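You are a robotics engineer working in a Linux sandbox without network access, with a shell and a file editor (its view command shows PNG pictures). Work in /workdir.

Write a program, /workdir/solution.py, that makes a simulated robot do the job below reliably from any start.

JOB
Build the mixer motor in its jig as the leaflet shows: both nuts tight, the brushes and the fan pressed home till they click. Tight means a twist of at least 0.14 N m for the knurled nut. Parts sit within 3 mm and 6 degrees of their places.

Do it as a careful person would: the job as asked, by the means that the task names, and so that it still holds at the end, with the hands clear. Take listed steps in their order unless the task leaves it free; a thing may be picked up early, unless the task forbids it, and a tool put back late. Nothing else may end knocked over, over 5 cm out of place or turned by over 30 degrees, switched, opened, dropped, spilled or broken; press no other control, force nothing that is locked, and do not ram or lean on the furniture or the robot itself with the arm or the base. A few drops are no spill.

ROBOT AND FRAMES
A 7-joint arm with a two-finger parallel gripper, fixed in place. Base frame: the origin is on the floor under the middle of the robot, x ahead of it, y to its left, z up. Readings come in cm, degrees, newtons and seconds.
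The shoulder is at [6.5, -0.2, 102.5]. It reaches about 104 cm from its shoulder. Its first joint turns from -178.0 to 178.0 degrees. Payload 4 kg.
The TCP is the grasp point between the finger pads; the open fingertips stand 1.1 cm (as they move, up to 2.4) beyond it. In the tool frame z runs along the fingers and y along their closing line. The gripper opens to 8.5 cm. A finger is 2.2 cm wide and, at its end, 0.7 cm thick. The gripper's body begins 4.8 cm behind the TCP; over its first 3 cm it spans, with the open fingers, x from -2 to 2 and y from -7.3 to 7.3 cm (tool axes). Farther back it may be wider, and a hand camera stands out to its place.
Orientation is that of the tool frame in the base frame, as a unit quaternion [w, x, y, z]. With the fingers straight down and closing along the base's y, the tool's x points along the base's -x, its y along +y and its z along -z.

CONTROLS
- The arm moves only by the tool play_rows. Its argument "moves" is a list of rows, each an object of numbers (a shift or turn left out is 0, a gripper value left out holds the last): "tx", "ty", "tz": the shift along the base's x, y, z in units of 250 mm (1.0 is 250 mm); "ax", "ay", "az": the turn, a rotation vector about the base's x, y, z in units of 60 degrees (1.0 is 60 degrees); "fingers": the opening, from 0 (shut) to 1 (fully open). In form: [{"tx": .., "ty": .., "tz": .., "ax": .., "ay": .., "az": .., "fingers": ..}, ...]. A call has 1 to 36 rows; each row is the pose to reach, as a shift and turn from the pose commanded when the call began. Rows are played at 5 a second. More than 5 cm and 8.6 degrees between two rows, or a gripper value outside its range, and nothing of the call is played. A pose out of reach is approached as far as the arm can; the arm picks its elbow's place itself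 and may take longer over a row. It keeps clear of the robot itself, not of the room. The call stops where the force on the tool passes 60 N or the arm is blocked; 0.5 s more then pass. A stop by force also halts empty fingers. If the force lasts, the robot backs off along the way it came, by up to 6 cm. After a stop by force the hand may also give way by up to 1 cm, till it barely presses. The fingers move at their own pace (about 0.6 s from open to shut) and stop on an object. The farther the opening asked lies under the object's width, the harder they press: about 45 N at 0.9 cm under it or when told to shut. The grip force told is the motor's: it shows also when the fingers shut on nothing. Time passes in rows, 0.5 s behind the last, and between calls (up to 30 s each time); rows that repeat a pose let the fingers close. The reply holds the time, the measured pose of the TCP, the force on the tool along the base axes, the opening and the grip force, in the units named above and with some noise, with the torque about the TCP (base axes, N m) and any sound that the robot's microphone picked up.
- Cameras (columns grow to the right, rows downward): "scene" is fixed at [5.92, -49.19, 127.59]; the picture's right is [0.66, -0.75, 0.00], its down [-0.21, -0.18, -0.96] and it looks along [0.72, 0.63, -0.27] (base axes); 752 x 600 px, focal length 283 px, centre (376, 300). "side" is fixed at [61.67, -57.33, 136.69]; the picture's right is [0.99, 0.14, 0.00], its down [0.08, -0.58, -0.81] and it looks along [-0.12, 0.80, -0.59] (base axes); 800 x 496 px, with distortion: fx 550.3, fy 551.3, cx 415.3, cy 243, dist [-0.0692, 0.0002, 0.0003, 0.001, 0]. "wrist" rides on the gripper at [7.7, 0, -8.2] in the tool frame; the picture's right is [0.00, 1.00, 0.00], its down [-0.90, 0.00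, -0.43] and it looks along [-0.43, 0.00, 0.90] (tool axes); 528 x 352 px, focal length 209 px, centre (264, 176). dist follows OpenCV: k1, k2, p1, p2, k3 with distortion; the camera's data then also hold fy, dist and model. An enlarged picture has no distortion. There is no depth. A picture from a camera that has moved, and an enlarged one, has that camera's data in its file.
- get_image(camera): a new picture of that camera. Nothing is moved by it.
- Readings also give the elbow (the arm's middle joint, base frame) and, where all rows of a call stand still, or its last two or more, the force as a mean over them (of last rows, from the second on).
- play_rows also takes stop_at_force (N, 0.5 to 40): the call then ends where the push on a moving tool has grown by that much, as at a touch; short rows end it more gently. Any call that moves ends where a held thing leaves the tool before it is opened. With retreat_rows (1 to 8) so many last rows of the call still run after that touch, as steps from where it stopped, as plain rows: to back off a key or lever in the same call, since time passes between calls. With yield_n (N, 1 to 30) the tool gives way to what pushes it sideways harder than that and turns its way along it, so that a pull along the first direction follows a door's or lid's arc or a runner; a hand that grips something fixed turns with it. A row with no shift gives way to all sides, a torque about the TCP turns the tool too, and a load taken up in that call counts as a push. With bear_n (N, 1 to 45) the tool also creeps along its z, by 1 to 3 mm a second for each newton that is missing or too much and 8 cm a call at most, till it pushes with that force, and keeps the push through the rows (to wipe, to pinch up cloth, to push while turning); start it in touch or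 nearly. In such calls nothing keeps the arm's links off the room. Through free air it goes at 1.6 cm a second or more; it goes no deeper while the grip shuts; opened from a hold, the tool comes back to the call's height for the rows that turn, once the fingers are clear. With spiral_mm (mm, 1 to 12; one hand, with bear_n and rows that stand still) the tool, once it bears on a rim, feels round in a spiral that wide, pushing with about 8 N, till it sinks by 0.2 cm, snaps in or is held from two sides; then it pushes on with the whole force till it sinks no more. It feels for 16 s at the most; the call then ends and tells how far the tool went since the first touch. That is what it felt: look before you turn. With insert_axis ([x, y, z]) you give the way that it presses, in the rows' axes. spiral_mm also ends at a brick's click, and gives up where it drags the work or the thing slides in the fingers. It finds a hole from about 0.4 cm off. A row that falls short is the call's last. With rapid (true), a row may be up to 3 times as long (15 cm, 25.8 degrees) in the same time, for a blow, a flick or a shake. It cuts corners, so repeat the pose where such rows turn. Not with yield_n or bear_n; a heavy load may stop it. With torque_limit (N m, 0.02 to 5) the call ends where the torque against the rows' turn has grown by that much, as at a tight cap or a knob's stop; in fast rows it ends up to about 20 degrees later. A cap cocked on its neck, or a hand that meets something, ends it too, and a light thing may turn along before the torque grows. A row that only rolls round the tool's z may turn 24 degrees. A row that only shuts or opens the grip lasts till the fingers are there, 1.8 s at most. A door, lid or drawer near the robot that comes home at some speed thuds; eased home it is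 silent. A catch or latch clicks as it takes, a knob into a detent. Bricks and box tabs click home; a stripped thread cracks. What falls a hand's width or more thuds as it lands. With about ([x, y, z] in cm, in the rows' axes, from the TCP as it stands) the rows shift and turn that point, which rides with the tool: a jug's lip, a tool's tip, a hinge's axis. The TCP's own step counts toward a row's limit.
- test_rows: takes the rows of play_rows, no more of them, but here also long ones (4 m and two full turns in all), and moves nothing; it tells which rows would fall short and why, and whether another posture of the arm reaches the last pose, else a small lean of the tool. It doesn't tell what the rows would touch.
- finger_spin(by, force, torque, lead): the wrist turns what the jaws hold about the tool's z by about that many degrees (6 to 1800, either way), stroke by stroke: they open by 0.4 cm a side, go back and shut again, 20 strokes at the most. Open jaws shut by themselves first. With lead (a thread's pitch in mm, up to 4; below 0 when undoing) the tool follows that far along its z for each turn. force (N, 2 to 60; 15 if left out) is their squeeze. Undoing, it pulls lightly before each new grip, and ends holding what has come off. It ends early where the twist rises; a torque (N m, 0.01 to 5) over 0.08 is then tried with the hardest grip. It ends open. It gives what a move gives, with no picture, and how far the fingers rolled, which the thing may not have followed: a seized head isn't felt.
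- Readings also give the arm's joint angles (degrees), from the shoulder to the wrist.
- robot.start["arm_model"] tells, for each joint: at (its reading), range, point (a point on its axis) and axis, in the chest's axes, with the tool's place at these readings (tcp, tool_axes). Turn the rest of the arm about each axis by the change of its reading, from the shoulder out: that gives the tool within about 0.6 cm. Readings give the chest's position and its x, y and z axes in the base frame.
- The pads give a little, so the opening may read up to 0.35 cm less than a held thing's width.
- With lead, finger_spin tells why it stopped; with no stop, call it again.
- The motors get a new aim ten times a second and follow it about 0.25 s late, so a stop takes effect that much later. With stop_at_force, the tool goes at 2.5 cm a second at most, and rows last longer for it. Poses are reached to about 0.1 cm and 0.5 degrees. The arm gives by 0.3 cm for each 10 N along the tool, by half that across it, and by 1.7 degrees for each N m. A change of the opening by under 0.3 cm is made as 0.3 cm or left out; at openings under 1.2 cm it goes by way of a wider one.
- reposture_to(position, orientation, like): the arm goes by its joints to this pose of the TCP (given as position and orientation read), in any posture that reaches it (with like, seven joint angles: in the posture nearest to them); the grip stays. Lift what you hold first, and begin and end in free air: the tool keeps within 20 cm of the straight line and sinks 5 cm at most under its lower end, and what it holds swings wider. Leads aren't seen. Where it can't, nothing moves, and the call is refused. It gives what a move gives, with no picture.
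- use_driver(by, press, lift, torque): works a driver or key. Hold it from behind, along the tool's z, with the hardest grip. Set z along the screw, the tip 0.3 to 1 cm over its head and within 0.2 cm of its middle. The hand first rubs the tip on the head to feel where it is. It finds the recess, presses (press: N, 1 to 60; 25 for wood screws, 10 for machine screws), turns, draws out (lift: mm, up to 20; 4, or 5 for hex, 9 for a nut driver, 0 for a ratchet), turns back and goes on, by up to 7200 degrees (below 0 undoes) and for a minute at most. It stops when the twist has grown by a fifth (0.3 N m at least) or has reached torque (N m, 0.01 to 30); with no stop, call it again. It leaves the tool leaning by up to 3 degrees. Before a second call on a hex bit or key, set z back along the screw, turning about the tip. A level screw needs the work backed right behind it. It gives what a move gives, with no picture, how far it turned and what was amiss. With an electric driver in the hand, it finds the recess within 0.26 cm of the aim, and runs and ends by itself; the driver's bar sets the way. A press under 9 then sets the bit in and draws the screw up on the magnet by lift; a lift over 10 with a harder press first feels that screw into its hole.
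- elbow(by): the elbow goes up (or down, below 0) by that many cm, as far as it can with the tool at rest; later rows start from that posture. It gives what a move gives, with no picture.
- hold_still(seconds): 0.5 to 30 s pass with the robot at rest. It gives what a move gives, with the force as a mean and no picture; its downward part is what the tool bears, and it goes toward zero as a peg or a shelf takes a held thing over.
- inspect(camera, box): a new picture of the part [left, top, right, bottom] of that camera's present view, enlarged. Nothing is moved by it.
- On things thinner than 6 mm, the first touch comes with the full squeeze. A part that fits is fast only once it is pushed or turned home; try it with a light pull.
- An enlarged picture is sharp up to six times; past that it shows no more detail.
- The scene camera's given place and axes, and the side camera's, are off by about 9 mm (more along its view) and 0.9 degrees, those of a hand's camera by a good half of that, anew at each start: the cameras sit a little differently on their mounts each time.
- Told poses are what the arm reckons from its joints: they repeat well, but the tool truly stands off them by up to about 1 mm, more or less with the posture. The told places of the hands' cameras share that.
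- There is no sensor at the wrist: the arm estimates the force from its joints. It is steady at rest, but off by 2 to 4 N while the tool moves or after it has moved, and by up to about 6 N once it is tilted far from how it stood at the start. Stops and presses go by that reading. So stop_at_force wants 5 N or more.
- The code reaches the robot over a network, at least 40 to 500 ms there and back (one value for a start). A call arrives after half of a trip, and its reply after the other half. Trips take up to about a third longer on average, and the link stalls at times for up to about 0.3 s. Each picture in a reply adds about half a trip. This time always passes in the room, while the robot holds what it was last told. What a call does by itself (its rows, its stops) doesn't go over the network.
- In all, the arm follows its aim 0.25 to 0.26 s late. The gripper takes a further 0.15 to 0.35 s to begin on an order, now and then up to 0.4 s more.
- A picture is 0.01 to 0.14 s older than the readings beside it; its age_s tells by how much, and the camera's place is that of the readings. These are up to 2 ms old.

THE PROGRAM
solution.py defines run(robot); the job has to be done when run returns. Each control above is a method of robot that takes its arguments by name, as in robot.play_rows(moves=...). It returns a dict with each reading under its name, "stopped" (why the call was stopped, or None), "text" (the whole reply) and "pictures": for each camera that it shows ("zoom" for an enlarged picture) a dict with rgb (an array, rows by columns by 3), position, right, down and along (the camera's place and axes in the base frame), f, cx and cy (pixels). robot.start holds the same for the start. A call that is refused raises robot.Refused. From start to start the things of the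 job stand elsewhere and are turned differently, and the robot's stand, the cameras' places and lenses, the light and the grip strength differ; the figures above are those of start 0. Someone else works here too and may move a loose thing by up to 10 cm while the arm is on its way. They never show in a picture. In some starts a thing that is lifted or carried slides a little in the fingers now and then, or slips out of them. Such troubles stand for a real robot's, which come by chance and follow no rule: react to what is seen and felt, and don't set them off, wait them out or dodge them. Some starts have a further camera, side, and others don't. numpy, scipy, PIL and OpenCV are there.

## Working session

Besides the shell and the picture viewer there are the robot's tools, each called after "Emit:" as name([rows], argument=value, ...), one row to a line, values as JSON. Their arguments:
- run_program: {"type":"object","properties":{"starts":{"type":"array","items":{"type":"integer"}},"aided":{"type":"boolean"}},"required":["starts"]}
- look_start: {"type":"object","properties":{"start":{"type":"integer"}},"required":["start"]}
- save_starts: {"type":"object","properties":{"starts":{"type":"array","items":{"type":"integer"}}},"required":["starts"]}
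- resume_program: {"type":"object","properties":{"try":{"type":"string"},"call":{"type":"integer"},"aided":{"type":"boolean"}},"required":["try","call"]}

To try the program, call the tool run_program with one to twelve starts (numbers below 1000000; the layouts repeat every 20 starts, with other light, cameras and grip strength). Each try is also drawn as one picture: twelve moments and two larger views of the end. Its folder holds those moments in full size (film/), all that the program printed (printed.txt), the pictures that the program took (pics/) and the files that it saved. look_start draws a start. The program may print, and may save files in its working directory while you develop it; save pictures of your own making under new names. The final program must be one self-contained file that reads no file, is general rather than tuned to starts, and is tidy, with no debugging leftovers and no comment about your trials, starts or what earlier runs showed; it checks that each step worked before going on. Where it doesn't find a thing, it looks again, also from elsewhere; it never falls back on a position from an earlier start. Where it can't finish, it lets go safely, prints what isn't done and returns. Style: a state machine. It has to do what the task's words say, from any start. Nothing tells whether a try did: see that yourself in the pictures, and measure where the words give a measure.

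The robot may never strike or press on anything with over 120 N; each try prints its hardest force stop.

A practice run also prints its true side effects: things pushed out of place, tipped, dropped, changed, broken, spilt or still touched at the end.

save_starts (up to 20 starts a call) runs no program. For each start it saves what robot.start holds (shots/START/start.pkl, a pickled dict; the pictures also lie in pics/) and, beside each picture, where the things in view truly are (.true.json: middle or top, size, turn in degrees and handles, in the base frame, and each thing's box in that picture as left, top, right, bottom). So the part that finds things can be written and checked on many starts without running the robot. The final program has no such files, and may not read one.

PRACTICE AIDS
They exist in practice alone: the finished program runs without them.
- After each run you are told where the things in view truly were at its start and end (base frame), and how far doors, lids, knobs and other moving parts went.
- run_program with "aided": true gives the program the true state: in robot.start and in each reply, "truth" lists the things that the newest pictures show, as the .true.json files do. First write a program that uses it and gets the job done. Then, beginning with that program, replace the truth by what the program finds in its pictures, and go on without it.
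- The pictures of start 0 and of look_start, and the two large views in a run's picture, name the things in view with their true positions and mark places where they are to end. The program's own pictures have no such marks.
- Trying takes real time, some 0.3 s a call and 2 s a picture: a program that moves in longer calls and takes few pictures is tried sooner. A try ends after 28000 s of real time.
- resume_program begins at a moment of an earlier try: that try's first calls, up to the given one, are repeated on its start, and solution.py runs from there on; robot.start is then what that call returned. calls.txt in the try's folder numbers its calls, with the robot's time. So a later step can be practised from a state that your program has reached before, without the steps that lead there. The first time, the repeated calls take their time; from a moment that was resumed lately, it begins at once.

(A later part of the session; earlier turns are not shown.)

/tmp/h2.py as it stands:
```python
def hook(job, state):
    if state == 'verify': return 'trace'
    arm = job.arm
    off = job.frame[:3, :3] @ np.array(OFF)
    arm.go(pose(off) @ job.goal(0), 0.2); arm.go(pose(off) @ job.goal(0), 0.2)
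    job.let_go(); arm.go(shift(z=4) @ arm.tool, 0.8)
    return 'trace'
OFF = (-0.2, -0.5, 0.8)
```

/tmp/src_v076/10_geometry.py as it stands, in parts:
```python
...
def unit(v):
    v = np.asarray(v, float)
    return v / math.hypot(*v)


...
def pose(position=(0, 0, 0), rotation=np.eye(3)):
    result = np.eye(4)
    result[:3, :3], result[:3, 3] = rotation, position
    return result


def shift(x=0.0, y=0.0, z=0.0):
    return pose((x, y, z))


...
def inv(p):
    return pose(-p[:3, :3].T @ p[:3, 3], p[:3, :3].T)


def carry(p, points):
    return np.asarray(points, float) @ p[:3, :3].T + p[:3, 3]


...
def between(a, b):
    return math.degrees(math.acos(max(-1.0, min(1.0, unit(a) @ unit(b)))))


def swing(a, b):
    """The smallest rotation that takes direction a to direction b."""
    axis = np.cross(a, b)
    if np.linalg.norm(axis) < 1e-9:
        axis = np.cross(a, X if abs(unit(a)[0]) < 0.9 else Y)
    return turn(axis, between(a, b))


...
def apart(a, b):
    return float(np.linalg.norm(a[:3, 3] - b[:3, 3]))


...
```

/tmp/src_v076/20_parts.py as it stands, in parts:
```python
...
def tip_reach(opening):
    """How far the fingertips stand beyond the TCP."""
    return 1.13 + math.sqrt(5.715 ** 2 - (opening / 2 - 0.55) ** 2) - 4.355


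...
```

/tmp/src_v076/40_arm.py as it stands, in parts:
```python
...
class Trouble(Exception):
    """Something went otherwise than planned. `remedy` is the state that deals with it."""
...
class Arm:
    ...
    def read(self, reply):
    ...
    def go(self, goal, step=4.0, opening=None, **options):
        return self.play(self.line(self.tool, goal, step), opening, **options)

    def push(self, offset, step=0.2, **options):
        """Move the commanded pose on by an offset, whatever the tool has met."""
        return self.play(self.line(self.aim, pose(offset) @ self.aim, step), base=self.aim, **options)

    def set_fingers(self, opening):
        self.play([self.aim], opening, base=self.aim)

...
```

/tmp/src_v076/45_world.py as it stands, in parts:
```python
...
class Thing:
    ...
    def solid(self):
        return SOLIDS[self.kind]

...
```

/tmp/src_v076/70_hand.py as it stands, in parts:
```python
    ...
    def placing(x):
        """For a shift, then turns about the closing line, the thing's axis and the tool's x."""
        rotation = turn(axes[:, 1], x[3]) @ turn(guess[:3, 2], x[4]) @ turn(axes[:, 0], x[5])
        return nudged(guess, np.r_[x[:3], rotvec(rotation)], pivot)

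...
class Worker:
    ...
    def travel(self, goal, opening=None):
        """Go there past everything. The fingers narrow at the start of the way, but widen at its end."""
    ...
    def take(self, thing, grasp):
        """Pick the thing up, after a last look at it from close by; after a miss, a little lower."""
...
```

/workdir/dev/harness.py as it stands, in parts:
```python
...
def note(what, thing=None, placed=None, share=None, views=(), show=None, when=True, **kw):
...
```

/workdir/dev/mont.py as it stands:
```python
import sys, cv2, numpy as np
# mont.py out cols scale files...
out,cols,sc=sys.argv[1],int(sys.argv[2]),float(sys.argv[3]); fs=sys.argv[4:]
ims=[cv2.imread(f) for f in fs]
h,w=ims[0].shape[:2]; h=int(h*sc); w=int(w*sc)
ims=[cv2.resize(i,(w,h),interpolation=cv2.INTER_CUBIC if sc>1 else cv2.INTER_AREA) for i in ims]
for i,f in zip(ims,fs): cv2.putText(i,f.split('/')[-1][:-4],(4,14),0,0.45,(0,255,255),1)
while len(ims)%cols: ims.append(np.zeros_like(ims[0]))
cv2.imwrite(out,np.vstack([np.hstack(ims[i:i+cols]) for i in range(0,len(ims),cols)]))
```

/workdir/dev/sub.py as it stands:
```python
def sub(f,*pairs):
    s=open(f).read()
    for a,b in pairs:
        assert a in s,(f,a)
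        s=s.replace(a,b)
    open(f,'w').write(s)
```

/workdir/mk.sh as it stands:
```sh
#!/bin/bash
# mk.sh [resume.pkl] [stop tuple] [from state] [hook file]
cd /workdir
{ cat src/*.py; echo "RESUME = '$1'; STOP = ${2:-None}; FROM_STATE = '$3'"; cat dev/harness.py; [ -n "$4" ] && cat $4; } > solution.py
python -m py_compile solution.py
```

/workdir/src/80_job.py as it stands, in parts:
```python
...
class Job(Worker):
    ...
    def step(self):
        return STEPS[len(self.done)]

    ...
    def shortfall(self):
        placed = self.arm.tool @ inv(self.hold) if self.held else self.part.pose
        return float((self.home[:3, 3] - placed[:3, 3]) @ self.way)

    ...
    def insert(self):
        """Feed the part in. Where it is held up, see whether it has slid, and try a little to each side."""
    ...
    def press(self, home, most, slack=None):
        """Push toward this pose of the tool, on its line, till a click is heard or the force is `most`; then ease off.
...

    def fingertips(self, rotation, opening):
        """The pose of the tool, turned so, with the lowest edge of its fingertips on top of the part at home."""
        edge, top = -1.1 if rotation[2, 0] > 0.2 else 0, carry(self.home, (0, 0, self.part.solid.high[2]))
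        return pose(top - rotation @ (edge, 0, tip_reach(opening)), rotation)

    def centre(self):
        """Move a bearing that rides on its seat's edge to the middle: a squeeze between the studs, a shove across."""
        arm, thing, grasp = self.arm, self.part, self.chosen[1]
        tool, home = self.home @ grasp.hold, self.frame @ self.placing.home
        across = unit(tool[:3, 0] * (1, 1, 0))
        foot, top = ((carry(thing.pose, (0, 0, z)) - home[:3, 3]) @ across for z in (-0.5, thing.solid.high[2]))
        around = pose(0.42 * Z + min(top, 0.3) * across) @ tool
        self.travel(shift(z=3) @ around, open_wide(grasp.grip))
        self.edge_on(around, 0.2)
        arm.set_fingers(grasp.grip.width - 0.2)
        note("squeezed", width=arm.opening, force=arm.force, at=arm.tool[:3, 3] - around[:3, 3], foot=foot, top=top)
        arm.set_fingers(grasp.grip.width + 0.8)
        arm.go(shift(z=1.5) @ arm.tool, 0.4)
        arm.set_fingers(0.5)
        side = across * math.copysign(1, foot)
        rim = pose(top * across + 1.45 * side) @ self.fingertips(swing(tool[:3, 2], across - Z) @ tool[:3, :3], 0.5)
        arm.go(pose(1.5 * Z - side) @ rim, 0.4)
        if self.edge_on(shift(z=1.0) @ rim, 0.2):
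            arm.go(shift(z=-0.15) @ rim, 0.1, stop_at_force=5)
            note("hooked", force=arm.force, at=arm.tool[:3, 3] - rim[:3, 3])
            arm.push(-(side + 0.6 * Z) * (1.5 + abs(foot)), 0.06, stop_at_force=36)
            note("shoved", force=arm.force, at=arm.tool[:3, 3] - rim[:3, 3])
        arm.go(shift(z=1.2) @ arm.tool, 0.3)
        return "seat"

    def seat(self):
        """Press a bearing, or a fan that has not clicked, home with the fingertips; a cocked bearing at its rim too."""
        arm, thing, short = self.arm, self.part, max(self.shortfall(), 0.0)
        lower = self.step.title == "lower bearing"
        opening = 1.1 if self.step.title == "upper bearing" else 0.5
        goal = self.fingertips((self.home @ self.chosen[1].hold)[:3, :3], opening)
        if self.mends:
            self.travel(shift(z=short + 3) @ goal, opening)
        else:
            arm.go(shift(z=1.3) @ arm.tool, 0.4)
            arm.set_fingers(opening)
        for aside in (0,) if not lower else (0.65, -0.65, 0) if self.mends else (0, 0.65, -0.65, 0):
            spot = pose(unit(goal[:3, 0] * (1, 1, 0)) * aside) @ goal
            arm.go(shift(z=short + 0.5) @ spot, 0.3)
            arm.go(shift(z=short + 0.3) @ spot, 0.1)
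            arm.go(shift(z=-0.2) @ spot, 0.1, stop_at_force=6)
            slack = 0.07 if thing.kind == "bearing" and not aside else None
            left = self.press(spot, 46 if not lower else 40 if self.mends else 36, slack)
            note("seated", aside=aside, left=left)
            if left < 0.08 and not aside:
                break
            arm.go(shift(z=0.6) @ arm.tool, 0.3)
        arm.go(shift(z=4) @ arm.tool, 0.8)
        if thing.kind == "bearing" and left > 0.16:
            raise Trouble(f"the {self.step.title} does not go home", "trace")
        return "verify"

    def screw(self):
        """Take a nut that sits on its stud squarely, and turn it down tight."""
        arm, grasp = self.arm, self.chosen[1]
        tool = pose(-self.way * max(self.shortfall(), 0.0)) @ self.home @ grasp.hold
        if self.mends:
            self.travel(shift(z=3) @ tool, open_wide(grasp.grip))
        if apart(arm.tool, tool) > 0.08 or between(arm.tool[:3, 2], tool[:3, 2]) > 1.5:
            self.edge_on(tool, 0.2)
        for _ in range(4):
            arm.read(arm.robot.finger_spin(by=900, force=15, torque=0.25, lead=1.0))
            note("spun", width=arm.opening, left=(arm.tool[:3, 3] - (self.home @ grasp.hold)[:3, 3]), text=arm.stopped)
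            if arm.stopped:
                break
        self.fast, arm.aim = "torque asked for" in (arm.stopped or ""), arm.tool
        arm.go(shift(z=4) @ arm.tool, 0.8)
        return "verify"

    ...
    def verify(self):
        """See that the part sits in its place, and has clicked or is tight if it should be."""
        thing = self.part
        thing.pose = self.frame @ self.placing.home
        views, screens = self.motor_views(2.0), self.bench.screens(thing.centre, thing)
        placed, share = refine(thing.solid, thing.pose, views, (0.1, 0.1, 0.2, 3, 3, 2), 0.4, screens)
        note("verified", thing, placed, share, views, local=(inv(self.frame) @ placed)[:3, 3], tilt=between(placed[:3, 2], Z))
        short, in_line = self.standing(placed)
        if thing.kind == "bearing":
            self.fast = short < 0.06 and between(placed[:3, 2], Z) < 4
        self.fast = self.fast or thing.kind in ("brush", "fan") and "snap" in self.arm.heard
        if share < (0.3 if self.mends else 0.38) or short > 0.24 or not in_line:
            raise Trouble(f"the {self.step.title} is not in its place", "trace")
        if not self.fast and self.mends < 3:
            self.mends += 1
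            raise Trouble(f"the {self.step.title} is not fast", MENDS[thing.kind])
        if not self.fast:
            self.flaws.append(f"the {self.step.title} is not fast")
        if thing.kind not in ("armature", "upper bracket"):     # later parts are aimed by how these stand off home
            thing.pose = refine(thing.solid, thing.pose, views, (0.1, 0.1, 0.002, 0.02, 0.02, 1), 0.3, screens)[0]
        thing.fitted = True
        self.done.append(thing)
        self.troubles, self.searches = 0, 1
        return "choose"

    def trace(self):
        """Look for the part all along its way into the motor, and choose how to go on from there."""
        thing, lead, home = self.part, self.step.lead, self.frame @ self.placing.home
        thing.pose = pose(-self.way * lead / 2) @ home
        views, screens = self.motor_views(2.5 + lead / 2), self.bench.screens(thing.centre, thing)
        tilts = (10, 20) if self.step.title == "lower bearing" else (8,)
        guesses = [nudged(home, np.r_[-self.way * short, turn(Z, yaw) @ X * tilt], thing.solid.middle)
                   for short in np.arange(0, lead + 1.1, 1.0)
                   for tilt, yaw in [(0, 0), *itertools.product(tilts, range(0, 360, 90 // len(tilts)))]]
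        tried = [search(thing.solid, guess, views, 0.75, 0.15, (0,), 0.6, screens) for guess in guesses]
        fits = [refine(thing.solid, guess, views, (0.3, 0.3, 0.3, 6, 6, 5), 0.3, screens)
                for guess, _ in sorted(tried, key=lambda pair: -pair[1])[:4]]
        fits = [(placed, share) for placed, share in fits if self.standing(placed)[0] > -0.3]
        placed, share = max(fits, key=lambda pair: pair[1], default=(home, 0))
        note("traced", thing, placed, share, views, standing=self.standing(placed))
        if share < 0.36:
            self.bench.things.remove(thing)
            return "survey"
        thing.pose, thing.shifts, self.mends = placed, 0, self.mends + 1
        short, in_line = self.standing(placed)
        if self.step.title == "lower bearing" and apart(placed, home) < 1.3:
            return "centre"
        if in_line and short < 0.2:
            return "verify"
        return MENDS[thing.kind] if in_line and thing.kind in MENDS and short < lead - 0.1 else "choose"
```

```bash
cd /workdir && cp -r src /tmp/src_v083 && cat > /tmp/e1.py <<'EOF'
import sys, re
sys.path.insert(0, 'dev')
from sub import sub
s = open('src/80_job.py').read()
a = s.index("    def fingertips(self, rotation, opening):")
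b = s.index("    def screw(self):")
new = '''    def seat(self):
        """Press a bearing, or a fan that has not clicked, home with the fingertips; a cocked bearing at its rim too."""
        arm, thing, short = self.arm, self.part, max(self.shortfall(), 0.0)
        lower = self.step.title == "lower bearing"
        opening = 1.1 if self.step.title == "upper bearing" else 0.5
        rotation, top = (self.home @ self.chosen[1].hold)[:3, :3], carry(self.home, (0, 0, thing.solid.high[2]))
        goal, lefts = pose(top - rotation @ (-1.1 if rotation[2, 0] > 0.2 else 0, 0, tip_reach(opening)), rotation), {}
        if self.mends:
            self.travel(shift(z=short + 3) @ goal, opening)
        else:
            arm.go(shift(z=1.3) @ arm.tool, 0.4)
            arm.set_fingers(opening)
        for aside in (0,) if not lower else (0.65, -0.65, 0) if self.mends else (0, 0.65, -0.65, 0):
            spot = pose(unit(goal[:3, 0] * (1, 1, 0)) * aside) @ goal
            arm.go(shift(z=short + 0.5) @ spot, 0.3)
            arm.go(shift(z=short + 0.3) @ spot, 0.1)
            arm.go(shift(z=-0.2) @ spot, 0.1, stop_at_force=6)
            slack = 0.07 if thing.kind == "bearing" and not aside else None
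            lefts[aside] = self.press(spot, 46 if not lower else 40 if self.mends else 36, slack)
            note("seated", aside=aside, left=lefts[aside])
            if lefts[aside] < 0.08 and not aside:
                break
            arm.go(shift(z=0.6) @ arm.tool, 0.3)
        arm.go(shift(z=4) @ arm.tool, 0.8)
        if thing.kind == "bearing" and (lefts[0] > 0.16 or np.ptp(list(lefts.values())) > 0.25):
            raise Trouble(f"the {self.step.title} does not go home", "trace")
        return "verify"

    def lift_out(self):
        """Take a bearing that lies cocked on its seat's edge out again, to put it down and fit it anew."""
        thing, grasp, home = self.part, self.chosen[1], self.frame @ self.placing.home
        top = (0, 0, thing.solid.high[2])
        aside = (carry(thing.pose, top) - carry(home, top)) * (1, 1, 0)
        self.take(thing, grasp._replace(hold=inv(thing.pose) @ pose(aside + 0.32 * Z) @ home @ grasp.hold))
        self.entering = False
        return "set_down"

'''
s = s[:a] + new + s[b:]
s = s.replace('''        if self.step.title == "lower bearing" and apart(placed, home) < 1.3:
            return "centre"
''', '''        if self.step.title == "lower bearing" and apart(placed, home) < 1.5:
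            return "lift_out" if between(placed[:3, 2], Z) > 7.5 or not in_line or short > 0.33 else "seat"
''')
s = s.replace('''        if share < (0.3 if self.mends else 0.38) or short > 0.24 or not in_line:
''', '''        least = 0.48 if self.step.title == "lower bearing" else 0.3 if self.mends else 0.38
        if share < least or short > 0.24 or not in_line:
''')
open('src/80_job.py', 'w').write(s)
EOF
python /tmp/e1.py; grep -h "verified bearing" runs/0[5-7]*/log.txt | awk '{print $5, $9}' | sort | awk '$2<80' | head -30; grep -n "def take" -B2 -A3 src/70_hand.py; cat dev/harness.py | head -120
```

```text
0.58 75.09]
0.60 75.25]
0.61 75.19]
0.63 75.11]
0.65 75.1
0.70 75.04]
0.70 75.15]
0.72 75.03]
0.72 75.05]
0.73 75.01]
0.73 75.15]
0.74 75.03]
0.74 75.04]
0.74 75.1
0.74 75.2
0.75 74.95]
0.75 75.
0.75 75.03]
0.75 75.03]
0.75 75.05]
0.75 75.17]
0.76 74.99]
0.76 75.
0.76 75.
0.76 75.01]
0.76 75.01]
0.76 75.02]
0.76 75.03]
0.76 75.05]
0.77 74.99]
193-    # -- gripping
194-
195:    def take(self, thing, grasp):
196-        """Pick the thing up, after a last look at it from close by; after a miss, a little lower."""
197-        arm, opening = self.arm, open_wide(grasp.grip)
198-        thing.tried.append(thing.pose @ grasp.hold)


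# ======== development harness
import pickle, sys, types, time, traceback, os
LOG = {'n': 0, 'file': None, 'robot': None, 'truth': {}}
def fmt(v):
    if isinstance(v, (np.ndarray, list, tuple)) and len(v) and not isinstance(v[0], str): return np.array2string(np.asarray(v, float), precision=2, suppress_small=True).replace('\n', '')
    return f'{v:.2f}' if isinstance(v, float) else str(v)
def log(*a):
    with open('log.txt', 'a') as f: print(f"[{LOG['robot'].calls}]", *a, file=f)
def note(what, thing=None, placed=None, share=None, views=(), show=None, when=True, **kw):
    s = what
    if not when: return
    if what == 'stock': return stock(kw['job'], [t for t in kw['job'].bench.things if t.kind in KINDS and not hasattr(t, 'logged')])
    if thing is not None:
        s += f' {thing.kind} share {share:.2f} at {fmt(carry(placed, thing.solid.middle))} moved {fmt(carry(placed, thing.solid.middle) - thing.centre)} rot {fmt(rotvec(placed @ inv(thing.pose)))}'
        show = (views, [(thing.solid, placed)])
        if what in ('verified', 'located', 'traced') and 'truth' in LOG['robot'].start:
            LOG['robot'].hold_still(seconds=0.5)
            T = [t for t in LOG['truth'].values() if NAMES.get(t['name']) == thing.kind]
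            if T: t = min(T, key=lambda t: math.dist(t['centre'], carry(placed, thing.solid.middle))); s += f" TRUE {t['centre']} tilt {t['tilt']}"
    elif share is not None: kw['share'] = share
    if show:
        ims = []
        for v in show[0]:
            im = np.ascontiguousarray(v.rgb.copy())
            for solid, at in show[1]:
                job = LOG['job']
                others = job.bench.screens(at[:3, 3], thing) if job.bench else []
                others = [(a, b) for a, b in others if not (a.prisms is solid.prisms and apart(b, at) < 1)]
                e = v.visible(solid, at, others)
                for u, w in v.project(carry(at, e[:, :3])): cv2.circle(im, (int(u * 16), int(w * 16)), 12, (0, 255, 0), -1, cv2.LINE_AA, 4)
            ims.append(im)
        name = f"n{LOG['robot'].calls:04d}_{what.replace(' ', '')}.jpg"
        cv2.imwrite(name, np.hstack(ims)[..., ::-1], [cv2.IMWRITE_JPEG_QUALITY, 85])
    if what == 'push' and LOG.get('watch'):
        LOG['truth'].clear(); LOG['robot'].hold_still(seconds=0.5); kw['T'] = str([true(k) for k in LOG['watch']])
    if what in ('census', 'free fit'): return
    log(s, ' '.join(f'{k}={fmt(v)}' for k, v in kw.items()))
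class Counting:
    def __init__(self, robot, calls=0): self._r, self.calls, self.start, self.Refused = robot, calls, robot.start, robot.Refused
    def __getattr__(self, name):
        f = getattr(self._r, name)
        def call(**kw):
            r = f(**kw); self.calls += 1
            if r.get('stopped') and 'stop_at_force' not in kw: log('STOP', name, r['stopped'])
            if 'heard' in r['text']: log('HEARD', heard(r['text']))
            if 'joint angles' in r and (abs(r['joint angles'][4]) > 150 or abs(r['joint angles'][2]) > 95): log('JOINTS', r['joint angles'])
            if r.get('stopped') and 'stop_at_force' in kw and 'changed by as much' not in r['stopped']: log('STOP', r['stopped'])
            olds = list(LOG['truth'])
            for t in r.get('truth', []) or []:
                old = [k for k in olds if k[0] == t['name']]; job = LOG.get('job')
                if len(old) < sum(u['name'] == t['name'] for u in r['truth']) or len(old) < (KINDS[NAMES[t['name']]].count if NAMES.get(t['name']) in KINDS else 1): old = []
                if job and job.bench and old and min(math.dist(k[1], t['centre']) for k in old) > 0.6 and not (job.held and job.held.kind == NAMES.get(t['name'])) and math.dist(t['centre'][:2], job.jig.centre[:2]) > 6:
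                    log('MOVED', t['name'], t['centre'], t['tilt'], 'from', min((k[1] for k in old), key=lambda c: math.dist(c, t['centre'])), 'tcp', r.get('position'))
                for k in [k for k in LOG['truth'] if k[0] == t['name'] and math.dist(k[1], t['centre']) < 1]: del LOG['truth'][k]
                LOG['truth'][t['name'], tuple(t['centre'])] = t
            return r
        return call
def heard(text): return [l for l in text.split('\n') if any(k in l for k in ('sound', 'click', 'thud', 'heard'))]
def stock(job, new):
    T = truth_census(job)
    for a in new: a.logged = True
    def err(a): return min([np.linalg.norm(a.centre - t.centre) for t in T if t.kind == a.kind] or [99])
    log('stock', ' '.join(f'{a.kind[:4]}{err(a):.1f}' for a in new), 'missing', job.missing())
def surveyed(job): job.arm.read(job.arm.robot.hold_still(seconds=0.5))
NAMES = {"lower bracket": "lower bracket", "sealed bearing": "bearing", "mixer armature": "armature", "air baffle": "air baffle", "field coil": "field coil", "upper bracket": "upper bracket", "spacer sleeve": "sleeve", "knurled nut": "nut", "carbon brush": "brush", "cooling fan": "fan", "drilled block": "block", "parts board": "board", "leaflet": "leaflet"}
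def from_truth(t):
    kind = NAMES.get(t['name'])
    if not kind: return None
    R = turn(Z, t['yaw']); c = np.array(t['centre'], float)
    if kind == 'leaflet': return Thing(kind, pose(np.r_[c[:2], 72] - R @ Y * 9.65, R @ turn(X, 62.5)))
    if kind == 'brush': R = turn(Z, t['yaw'] + 90)
    elif t['tilt'] > 5: R = R @ turn(X, t['tilt'])
    return Thing(kind, pose(c - R @ SOLIDS[kind].middle, R))
def truth_census(job): return [x for x in map(from_truth, LOG['truth'].values()) if x]
if 'census' not in globals(): census = truth_census
def load_chart(U, d):
    c = Chart.__new__(Chart); c.views, o = U(open(d + '/chart.pkl', 'rb')).load(); c.open = [p.astype(np.float32) for p in o]; c.ground = [hue_map(v, 'table', 'wood') for v in c.views]
    return c
class P(pickle.Pickler):
    def persistent_id(self, o):
        if isinstance(o, Counting): return 'robot'
        if isinstance(o, Chart):
            if not os.path.exists('chart.pkl'):
                with open('chart.pkl', 'wb') as f: P(f).dump((o.views, [p.astype(np.float16) for p in o.open]))
            return 'chart'
        if isinstance(o, type) and o.__name__ in globals() and globals()[o.__name__] is o and o.__module__ == Thing.__module__: return 'class ' + o.__name__
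        if isinstance(o, Solid) : return 'solid ' + [k for k, v in SOLIDS.items() if v.prisms is o.prisms][0]
class U(pickle.Unpickler):
    def persistent_load(self, i):
        if i == 'chart': return load_chart(U, '/workdir/runs/' + os.path.dirname(RESUME.split()[0]))
        return LOG['robot'] if i == 'robot' else globals()[i[6:]] if i.startswith('class') else SOLIDS[i[6:]]
View.__getstate__ = lambda self: {**self.__dict__, 'blurred': {}, 'fields': {}}
def run(robot):
    LOG['robot'] = r = Counting(robot)
    if RESUME:
        global STOP
        job, state, r.calls = min((U(open('/workdir/runs/' + f, 'rb')).load() for f in RESUME.split()), key=lambda s: math.dist(s[0].arm.tool[:3, 3], robot.start['position']))
        if isinstance(STOP, int): STOP = (len(job.done) + STOP, 'choose')
        state = FROM_STATE or state
        for k, v in dict(reason=None, entering=False, fast=True, mends=0, unsure=False, shares=[0.4], origin=None, first_chart=None).items(): job.__dict__.setdefault(k, v)
        job.arm.__dict__.setdefault('gripping', job.held is not None)
        for t in (job.bench.things if job.bench else []): t.__dict__.setdefault('misses', 0); t.__dict__.setdefault('cornered', False); t.__dict__.setdefault('rolled', False); t.__dict__.setdefault('carbon', math.inf)
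    else: job, state = Job(r), 'survey'
    LOG['job'] = job; t0 = time.time()
    try:
        if 'hook' in globals(): state = hook(job, state)
        while state:
            log('==', state, STEPS[min(len(job.done), 13)].title, f't={time.time() - t0:.0f}')
            with open(f's{r.calls:04d}_{len(job.done)}_{state}.pkl', 'wb') as f: P(f).dump((job, state, r.calls))
            if STOP and ((len(job.done), state) == STOP or (len(job.done), state) in STOP): break
            state = job.advance(state) if hasattr(job, 'advance') else getattr(job, state)()
    except Exception:
        log(traceback.format_exc()[-900:])
    print('done', len(job.done), state, job.reason)
def side(job, point, name, half=3.0, cam='side'):
    p = pickle.load(open(f'/workdir/shots/{START}/start.pkl', 'rb'))['pictures'][cam]
    q = carry(inv(camera_pose(p)), point); u, v = q[:2] / q[2] * p['f'] + (p['cx'], p['cy']); h = max(half * p['f'] / q[2], 40)
    z = LOG['robot'].inspect(camera=cam, box=[int(u - 1.6 * h), int(v - h), int(u + 1.6 * h), int(v + h)])['pictures']['zoom']
```

```bash
cd /workdir && ./mk.sh "077_start405/s0252_1_verify.pkl 077_start403/s0163_1_insert.pkl" 1 "" /tmp/h2.py
```

```text
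(no output)
```

Emit:
resume_program(try="077_start403", call=163, aided=false)

```text
start 403: the program ran to its end; ended at 1321 s after 792 calls; force stops 1, the hardest at 68 N; side effects: none; picture: runs/084_start403/film.png
truly, at the start (base frame, cm): lower bracket middle [20.1, 60.5, 80.3], turned -160.0 degrees; sealed bearing middle [46.5, 38.8, 73.7], turned -45.0 degrees; mixer armature middle [37.5, 59.9, 73.8], turned 75.0 degrees; air baffle middle [5.9, 68.6, 72.8], turned -45.0 degrees; field coil middle [43.4, 67.3, 75.6], turned 142.0 degrees; upper bracket middle [42.4, 52.0, 73.7], turned -149.0 degrees; sealed bearing middle [50.8, 34.5, 73.7], turned -45.0 degrees; spacer sleeve middle [19.5, 50.3, 74.1], turned -149.0 degrees; spacer sleeve middle [33.4, 36.5, 74.1], turned -144.0 degrees; knurled nut middle [24.2, 49.5, 72.8], turned -159.0 degrees; carbon brush middle [59.4, 37.2, 72.7], turned -50.0 degrees; knurled nut middle [62.6, 46.0, 72.8], turned -173.0 degrees; carbon brush middle [66.2, 43.6, 72.7], turned -30.0 degrees; cooling fan middle [56.3, 18.0, 72.8], turned -105.0 degrees; drilled block middle [18.2, 74.8, 73.2], turned -45.0 degrees
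truly, at the end (base frame, cm): lower bracket middle [31.9, 68.3, 73.9], turned 140.0 degrees; sealed bearing middle [28.1, 63.8, 74.7], turned -46.0 degrees; mixer armature middle [37.5, 59.9, 73.8], turned 74.0 degrees; air baffle middle [5.9, 68.6, 72.8], turned -45.0 degrees; field coil middle [43.4, 67.3, 75.6], turned 142.0 degrees; upper bracket middle [68.0, 22.5, 73.7], turned -150.0 degrees; sealed bearing middle [35.2, 49.3, 74.1], turned -35.0 degrees; spacer sleeve middle [19.5, 50.3, 74.1], turned -149.0 degrees; spacer sleeve middle [33.4, 36.5, 74.1], turned -144.0 degrees; knurled nut middle [24.2, 49.5, 72.8], turned -159.0 degrees; carbon brush middle [59.4, 37.2, 72.7], turned -50.0 degrees; knurled nut middle [62.6, 46.0, 72.8], turned -173.0 degrees; carbon brush middle [66.2, 43.6, 72.7], turned -30.0 degrees; cooling fan middle [56.3, 18.0, 72.8], turned -105.0 degrees
done 1 None the bearing is not where it was seen
```

```bash
cd /workdir; grep -v "push short" runs/084_start403/log.txt | cut -c1-240 | head -50; ls runs/084_start403/n0*.jpg | head -20
```

```text
[167] == trace lower bearing t=3
[172] anchor x=[ 0.04  0.09 -0.05  0.   -0.01  0.18] share=0.50
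[172] anchor x=[-0.03  0.07 -0.04 -0.01  0.01  0.08] share=0.60
[172] traced bearing share 0.62 at [34.77 49.19 75.39] moved [-0.37 -0.16  0.14] rot [-7.24 19.43  3.3 ] standing=[0.34 0.  ]
[172] == lift_out lower bearing t=9
[174] pre-grasp bearing share 0.66 at [34.83 49.25 75.39] moved [ 0.07  0.06 -0.  ] rot [-0.02  0.02  0.02] 
[179] closed width=2.20 want=2.20 force=[ 0.3 -0.9  2.2] err=[-0.01 -0.04  0.11]
[180] in hand bearing share 0.75 at [34.87 49.24 75.38] moved [ 0.04 -0.01 -0.01] rot [-0.03  0.07 -0.03] by=0.04 slid=[0.01 0.04 0.01] turn=[ 0.   -0.02 -0.  ]
[181] == set_down lower bearing t=17
[182] in hand bearing share 0.75 at [34.92 49.23 79.3 ] moved [0.04 0.01 3.91] rot [-0.27  0.32 -0.02] by=0.01 slid=[ 0.01 -0.    0.01] turn=[-0.   -0.36 -0.  ]
[182] set down back=False at=[21.59 59.9  74.57] polar=[ 75.41  61.92  74.57 -59.12  -8.53 -72.23]
[185] in hand bearing share 0.79 at [23.09 59.48 75.39] moved [-11.82  10.21  -3.88] rot [ -0.34 -20.79 -45.8 ] by=0.04 slid=[0.03 0.   0.04] turn=[ 0.   -0.92  0.  ]
[188] in hand bearing share 0.78 at [23.18 59.58 75.19] moved [ 0.09  0.1  -0.23] rot [-0.39 -0.31  0.1 ] by=0.04 slid=[ 0.02  0.   -0.01] turn=[-0.    0.29 -0.  ]
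[190] == choose lower bearing t=38
[197] located bearing share 0.30 at [22.59 59.46 73.75] moved [-0.57 -0.12 -1.41] rot [-8.09 17.15 -9.94] flat=False
[197] TROUBLE in choose: the bearing is not where it was seen 
[197] == survey lower bearing t=55
[254] == take_stock lower bearing t=82
[254] stock arma99.0 bear99.0 missing []
[254] == choose lower bearing t=95
[257] STOP play_rows stopped in row 2: the force on the tool passed its limit at 68 N (the readings are from after the stop); the commanded pose is now the measured one
[259] REPOSTURE joints=[ 80.6  18.9  11.   72.8  -3.4  88.8 -68.8] like=[ 73.31  10.     0.    90.     0.    80.   -72.05]
[263] located bearing share 0.05 at [25.5  59.26 72.35] moved [-1.24 -0.34 -0.4 ] rot [-0.  0. -0.] flat=True
[263] TROUBLE in choose: the bearing is not where it was seen 
[263] == survey lower bearing t=112
[314] == take_stock lower bearing t=135
[314] stock bear99.0 missing []
[314] == choose lower bearing t=139
[318] located bearing share 0.53 at [50.71 34.52 73.75] moved [-0.03 -0.07 -0.  ] rot [0.   0.   3.62] flat=True
[318] == plan lower bearing t=144
[318] grasp kind=bearing staging=False pitch=35 hold=[-0.51 -0.34  2.84] polar=[ 37.68  55.89  76.24   0.   -35.    -0.  ]
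[318] == pick lower bearing t=145
[320] pre-grasp bearing share 0.65 at [50.77 34.55 73.75] moved [ 0.06  0.03 -0.01] rot [-0.   -0.02  0.  ] 
[324] closed width=2.16 want=2.20 force=[ 1.3 -0.7  0.2] err=[-0.08 -0.02  0.01]
[325] in hand bearing share 0.76 at [50.75 34.61 73.76] moved [-0.02  0.06  0.02] rot [-0.    0.12 -0.06] by=0.03 slid=[0.02 0.02 0.02] turn=[-0.02 -0.01  0.  ]
[326] == bring lower bearing t=153
[327] in hand bearing share 0.72 at [50.79 34.59 77.72] moved [ 0.02 -0.    3.97] rot [-0.17  0.34 -0.03] by=0.01 slid=[ 0.01 -0.01  0.01] turn=[-0.01 -0.27 -0.  ]
[327] placing cost=0.30 drop=0.27 polar=[ 59.63  56.62  77.56  -8.4  -34.21 -14.33]
[327] convey costs=[ 167.17  420.21  139.31  263.48  921.29 1128.07] stop=[ 43.63  65.    79.34  -8.4  -34.21 -14.33]
[330] == aim lower bearing t=171
[331] in hand bearing share 0.73 at [35.21 49.29 76.67] moved [-15.59  14.7   -1.06] rot [-0.17  0.23  7.48] by=0.01 slid=[0.01 0.   0.01] turn=[-0.01 -0.4  -0.  ]
[332] anchor x=[ 0.09 -0.02  0.   -0.    0.    0.05] share=0.05
[337] aimed gap=0.20 off=[0.02 0.02 0.04]
[338] in hand bearing share 0.72 at [35.21 49.35 75.68] moved [-0.01  0.06 -1.02] rot [ 0.29 -0.1  -0.04] by=0.01 slid=[0.   0.   0.01] turn=[-0.02 -0.15 -0.  ]
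[338] == insert lower bearing t=175
[340] inserted short=-0.36 force=[ 0.8 -0.5  0.2] off=[-0.   -0.   -0.36]
[343] == seat lower bearing t=178
[350] seated aside=0 left=-0.48
[351] == verify lower bearing t=182
[356] anchor x=[ 0.13  0.05 -0.   -0.    0.   -0.03] share=0.05
runs/084_start403/n0172_anchor.jpg
runs/084_start403/n0172_traced.jpg
runs/084_start403/n0174_pre-grasp.jpg
runs/084_start403/n0180_inhand.jpg
runs/084_start403/n0182_inhand.jpg
runs/084_start403/n0185_inhand.jpg
runs/084_start403/n0188_inhand.jpg
runs/084_start403/n0197_located.jpg
runs/084_start403/n0263_located.jpg
runs/084_start403/n0318_located.jpg
runs/084_start403/n0320_pre-grasp.jpg
runs/084_start403/n0325_inhand.jpg
runs/084_start403/n0327_inhand.jpg
runs/084_start403/n0331_inhand.jpg
runs/084_start403/n0332_anchor.jpg
runs/084_start403/n0338_inhand.jpg
runs/084_start403/n0356_anchor.jpg
runs/084_start403/n0356_verified.jpg
runs/084_start403/n0360_anchor.jpg
runs/084_start403/n0360_traced.jpg
```

```bash
cd /workdir && python dev/mont.py /tmp/m1.png 3 0.6 runs/084_start403/n0174_pre-grasp.jpg runs/084_start403/n0180_inhand.jpg runs/084_start403/n0182_inhand.jpg runs/084_start403/n0185_inhand.jpg runs/084_start403/n0188_inhand.jpg
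```

```text
(no output)
```

View /tmp/m1.png

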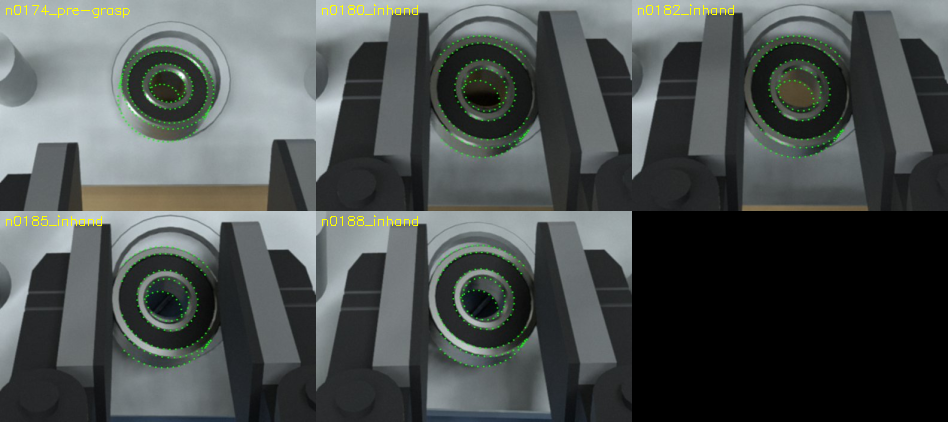

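```bash
cd /workdir && cp /tmp/src_v083/80_job.py src/80_job.py && cat > /tmp/e2.py <<'EOF'
import sys
sys.path.insert(0, 'dev')
from sub import sub
sub('src/80_job.py',
('''        """Move a bearing that rides on its seat's edge to the middle: a squeeze between the studs, a shove across."""
''', '''        """Move a bearing that rides on its seat's edge to the middle: a squeeze between the studs, a shove across.

        One that lies steeply is first tipped level by its high edge. A pull would lift the bracket out of the jig.
        """
'''),
('''        side = across * math.copysign(1, foot)
        rim = pose(top * across + 1.45 * side) @ self.fingertips(swing(tool[:3, 2], across - Z) @ tool[:3, :3], 0.5)
''', '''        side, steep = across * math.copysign(1, foot), abs(foot - top) > 0.35
        rim = self.fingertips(swing(tool[:3, 2], across - Z) @ tool[:3, :3], 0.5)
        rim = pose(top * across + (0.85 if steep else 1.45) * side) @ rim
'''),
('''            arm.push(-(side + 0.6 * Z) * (1.5 + abs(foot)), 0.06, stop_at_force=36)
''', '''            arm.push(0.6 * side - 1.5 * Z if steep else -(side + 0.6 * Z) * (1.5 + abs(foot)), 0.06, stop_at_force=36)
'''),
('''        arm.go(shift(z=1.2) @ arm.tool, 0.3)
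        return "seat"
''', '''        arm.go(shift(z=1.2) @ arm.tool, 0.3)
        if steep:
            raise Trouble("the lower bearing lies beside its seat", "trace")
        return "seat"
'''),
('''        goal = self.fingertips((self.home @ self.chosen[1].hold)[:3, :3], opening)
''', '''        goal, lefts = self.fingertips((self.home @ self.chosen[1].hold)[:3, :3], opening), {}
'''),
('''            left = self.press(spot, 46 if not lower else 40 if self.mends else 36, slack)
            note("seated", aside=aside, left=left)
            if left < 0.08 and not aside:
''', '''            lefts[aside] = self.press(spot, 46 if not lower else 40 if self.mends else 36, slack)
            note("seated", aside=aside, left=lefts[aside])
            if lefts[aside] < 0.08 and not aside:
'''),
('''        if thing.kind == "bearing" and left > 0.16:
''', '''        if thing.kind == "bearing" and (lefts[0] > 0.16 or np.ptp(list(lefts.values())) > 0.35):
'''),
('''        if share < (0.3 if self.mends else 0.38) or short > 0.24 or not in_line:
''', '''        least = 0.48 if self.step.title == "lower bearing" else 0.3 if self.mends else 0.38
        if share < least or short > 0.24 or not in_line:
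'''))
EOF
python /tmp/e2.py; echo "PATIENCE = 3" >> /tmp/h2.py; ./mk.sh "077_start405/s0252_1_verify.pkl 077_start403/s0163_1_insert.pkl" 1 "" /tmp/h2.py; grep -h -A3 "seated aside=0.65" runs/0[5-7]*/log.txt | grep seated | head -20; grep -h "seated aside=-0.65" runs/0[5-7]*/log.txt | head -20
```

```text
[200] seated aside=0.65 left=0.02
[321] seated aside=0.65 left=0.32
[389] seated aside=0.65 left=0.31
[457] seated aside=0.65 left=0.34
[201] seated aside=0.65 left=0.01
[190] seated aside=0.65 left=-0.01
[194] seated aside=0.65 left=0.07
[315] seated aside=0.65 left=0.00
[200] seated aside=0.65 left=0.05
[191] seated aside=0.65 left=-0.04
[195] seated aside=0.65 left=0.06
[205] seated aside=0.65 left=0.10
[295] seated aside=0.65 left=0.10
[208] seated aside=0.65 left=0.55
[272] seated aside=0.65 left=0.51
[279] seated aside=0.65 left=0.51
[357] seated aside=0.65 left=0.52
[413] seated aside=0.65 left=0.50
[506] seated aside=0.65 left=0.08
[217] seated aside=-0.65 left=0.02
[334] seated aside=-0.65 left=0.01
[403] seated aside=-0.65 left=0.00
[467] seated aside=-0.65 left=0.03
[216] seated aside=-0.65 left=-0.01
[203] seated aside=-0.65 left=0.00
[207] seated aside=-0.65 left=0.04
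[327] seated aside=-0.65 left=-0.03
[216] seated aside=-0.65 left=0.05
[205] seated aside=-0.65 left=-0.18
[208] seated aside=-0.65 left=0.10
[218] seated aside=-0.65 left=0.00
[310] seated aside=-0.65 left=0.06
[221] seated aside=-0.65 left=0.19
[287] seated aside=-0.65 left=0.17
[294] seated aside=-0.65 left=0.16
[373] seated aside=-0.65 left=0.17
[428] seated aside=-0.65 left=0.17
[521] seated aside=-0.65 left=0.10
```

Emit:
resume_program(try="077_start403", call=163, aided=false)

```text
start 403: the program ran to its end; ended at 706 s after 293 calls; force stops 0; side effects: none; picture: runs/085_start403/film.png
truly, at the start (base frame, cm): lower bracket middle [20.1, 60.5, 80.3], turned -160.0 degrees; sealed bearing middle [46.5, 38.8, 73.7], turned -45.0 degrees; mixer armature middle [37.5, 59.9, 73.8], turned 75.0 degrees; air baffle middle [5.9, 68.6, 72.8], turned -45.0 degrees; field coil middle [43.4, 67.3, 75.6], turned 142.0 degrees; upper bracket middle [42.4, 52.0, 73.7], turned -149.0 degrees; sealed bearing middle [50.8, 34.5, 73.7], turned -45.0 degrees; spacer sleeve middle [19.5, 50.3, 74.1], turned -149.0 degrees; spacer sleeve middle [33.4, 36.5, 74.1], turned -144.0 degrees; knurled nut middle [24.2, 49.5, 72.8], turned -159.0 degrees; carbon brush middle [59.4, 37.2, 72.7], turned -50.0 degrees; knurled nut middle [62.6, 46.0, 72.8], turned -173.0 degrees; carbon brush middle [66.2, 43.6, 72.7], turned -30.0 degrees; cooling fan middle [56.3, 18.0, 72.8], turned -105.0 degrees; drilled block middle [18.2, 74.8, 73.2], turned -45.0 degrees
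truly, at the end (base frame, cm): lower bracket middle [35.2, 49.4, 81.3], turned 135.0 degrees; sealed bearing middle [33.0, 47.2, 74.8], turned -56.0 degrees; mixer armature middle [37.5, 59.9, 73.8], turned 75.0 degrees; air baffle middle [5.9, 68.6, 72.8], turned -45.0 degrees; field coil middle [43.4, 67.3, 75.6], turned 142.0 degrees; upper bracket middle [68.0, 22.5, 73.7], turned -150.0 degrees; sealed bearing middle [35.3, 49.4, 75.1], turned -36.0 degrees; spacer sleeve middle [19.5, 50.3, 74.1], turned -149.0 degrees; spacer sleeve middle [33.4, 36.5, 74.1], turned -144.0 degrees; knurled nut middle [24.2, 49.5, 72.8], turned -159.0 degrees; carbon brush middle [59.4, 37.2, 72.7], turned -50.0 degrees; knurled nut middle [62.6, 46.0, 72.8], turned -173.0 degrees; carbon brush middle [66.2, 43.6, 72.7], turned -30.0 degrees; cooling fan middle [56.3, 18.0, 72.8], turned -105.0 degrees; parts board middle [48.3, 32.1, 73.0], turned -45.0 degrees; leaflet middle [58.1, 73.5, 85.3], turned -44.0 degrees
done 2 choose the bearing is not where it was seen
```

```bash
cd /workdir && grep -v "push short" runs/085_start403/log.txt | cut -c1-200 | head -40
```

```text
[167] == trace lower bearing t=4
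[172] anchor x=[ 0.05  0.09 -0.04  0.01 -0.02  0.18] share=0.52
[172] anchor x=[-0.02  0.08 -0.05 -0.01  0.01  0.1 ] share=0.60
[172] traced bearing share 0.52 at [35.06 49.31 75.76] moved [-0.07 -0.04  0.5 ] rot [12.2   4.27  4.7 ] standing=[0.7 1. ]
[172] == centre lower bearing t=12
[175] squeezed width=2.16 force=[-1.4  0.   0.5] at=[-0.03  0.08  0.14] foot=0.00 top=-0.11
[181] hooked force=[-0.2 -0.4  1.5] at=[-0.07  0.06 -0.12]
[182] shoved force=[5.2 5.  7.7] at=[-0.71 -0.6  -0.38]
[183] == seat lower bearing t=30
[190] seated aside=0.65 left=-0.64
[197] seated aside=-0.65 left=-0.66
[204] seated aside=0 left=-0.63
[205] == verify lower bearing t=51
[210] anchor x=[ 0.01  0.03 -0.03 -0.   -0.   -0.05] share=0.56
[210] anchor x=[-0.03 -0.06 -0.04  0.02 -0.01  0.11] share=0.63
[210] verified bearing share 0.31 at [35.1  49.29 74.87] moved [-0.04 -0.06 -0.18] rot [-0.34  0.24 -0.  ] local=[ 0.02 -0.07  1.52] tilt=0.40
[210] TROUBLE in verify: the lower bearing is not in its place 
[210] == trace lower bearing t=56
[214] anchor x=[ 0.01  0.02 -0.06  0.01 -0.02  0.07] share=0.55
[214] anchor x=[-0.05  0.03 -0.03  0.02 -0.01  0.  ] share=0.59
[214] traced bearing share 0.00 at [35.13 49.35 75.05] moved [ 0.   0.  -0.2] rot [0. 0. 0.] standing=[0. 1.]
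[214] == survey lower bearing t=62
[271] == take_stock lower bearing t=92
[271] stock arma99.0 bear99.0 missing []
[271] == choose lower bearing t=106
[277] located bearing share 0.31 at [33.03 47.48 74.26] moved [ 0.09  0.28 -0.3 ] rot [30.2  -3.66 -0.42] flat=False
[277] TROUBLE in choose: the bearing is not where it was seen 
[277] == survey lower bearing t=124
[328] == take_stock lower bearing t=149
[328] stock arma99.0 bear99.0 missing []
[328] == choose lower bearing t=163
[332] located bearing share 0.03 at [46.6  38.92 72.62] moved [ 0.06  0.13 -0.73] rot [-7.91  7.66 -0.02] flat=False
[332] TROUBLE in choose: the bearing is not where it was seen 
[332] == survey lower bearing t=172
[387] == take_stock lower bearing t=199
[387] stock arma99.0 bear99.0 missing []
[387] == choose lower bearing t=214
[391] located bearing share 0.52 at [50.71 34.53 73.75] moved [-0.03 -0.07  0.  ] rot [-0.    0.    3.89] flat=True
[391] == plan lower bearing t=222
[391] grasp kind=bearing staging=False pitch=35 hold=[-0.51 -0.34  2.84] polar=[ 37.69  55.89  76.24   0.   -35.    -0.  ]
```

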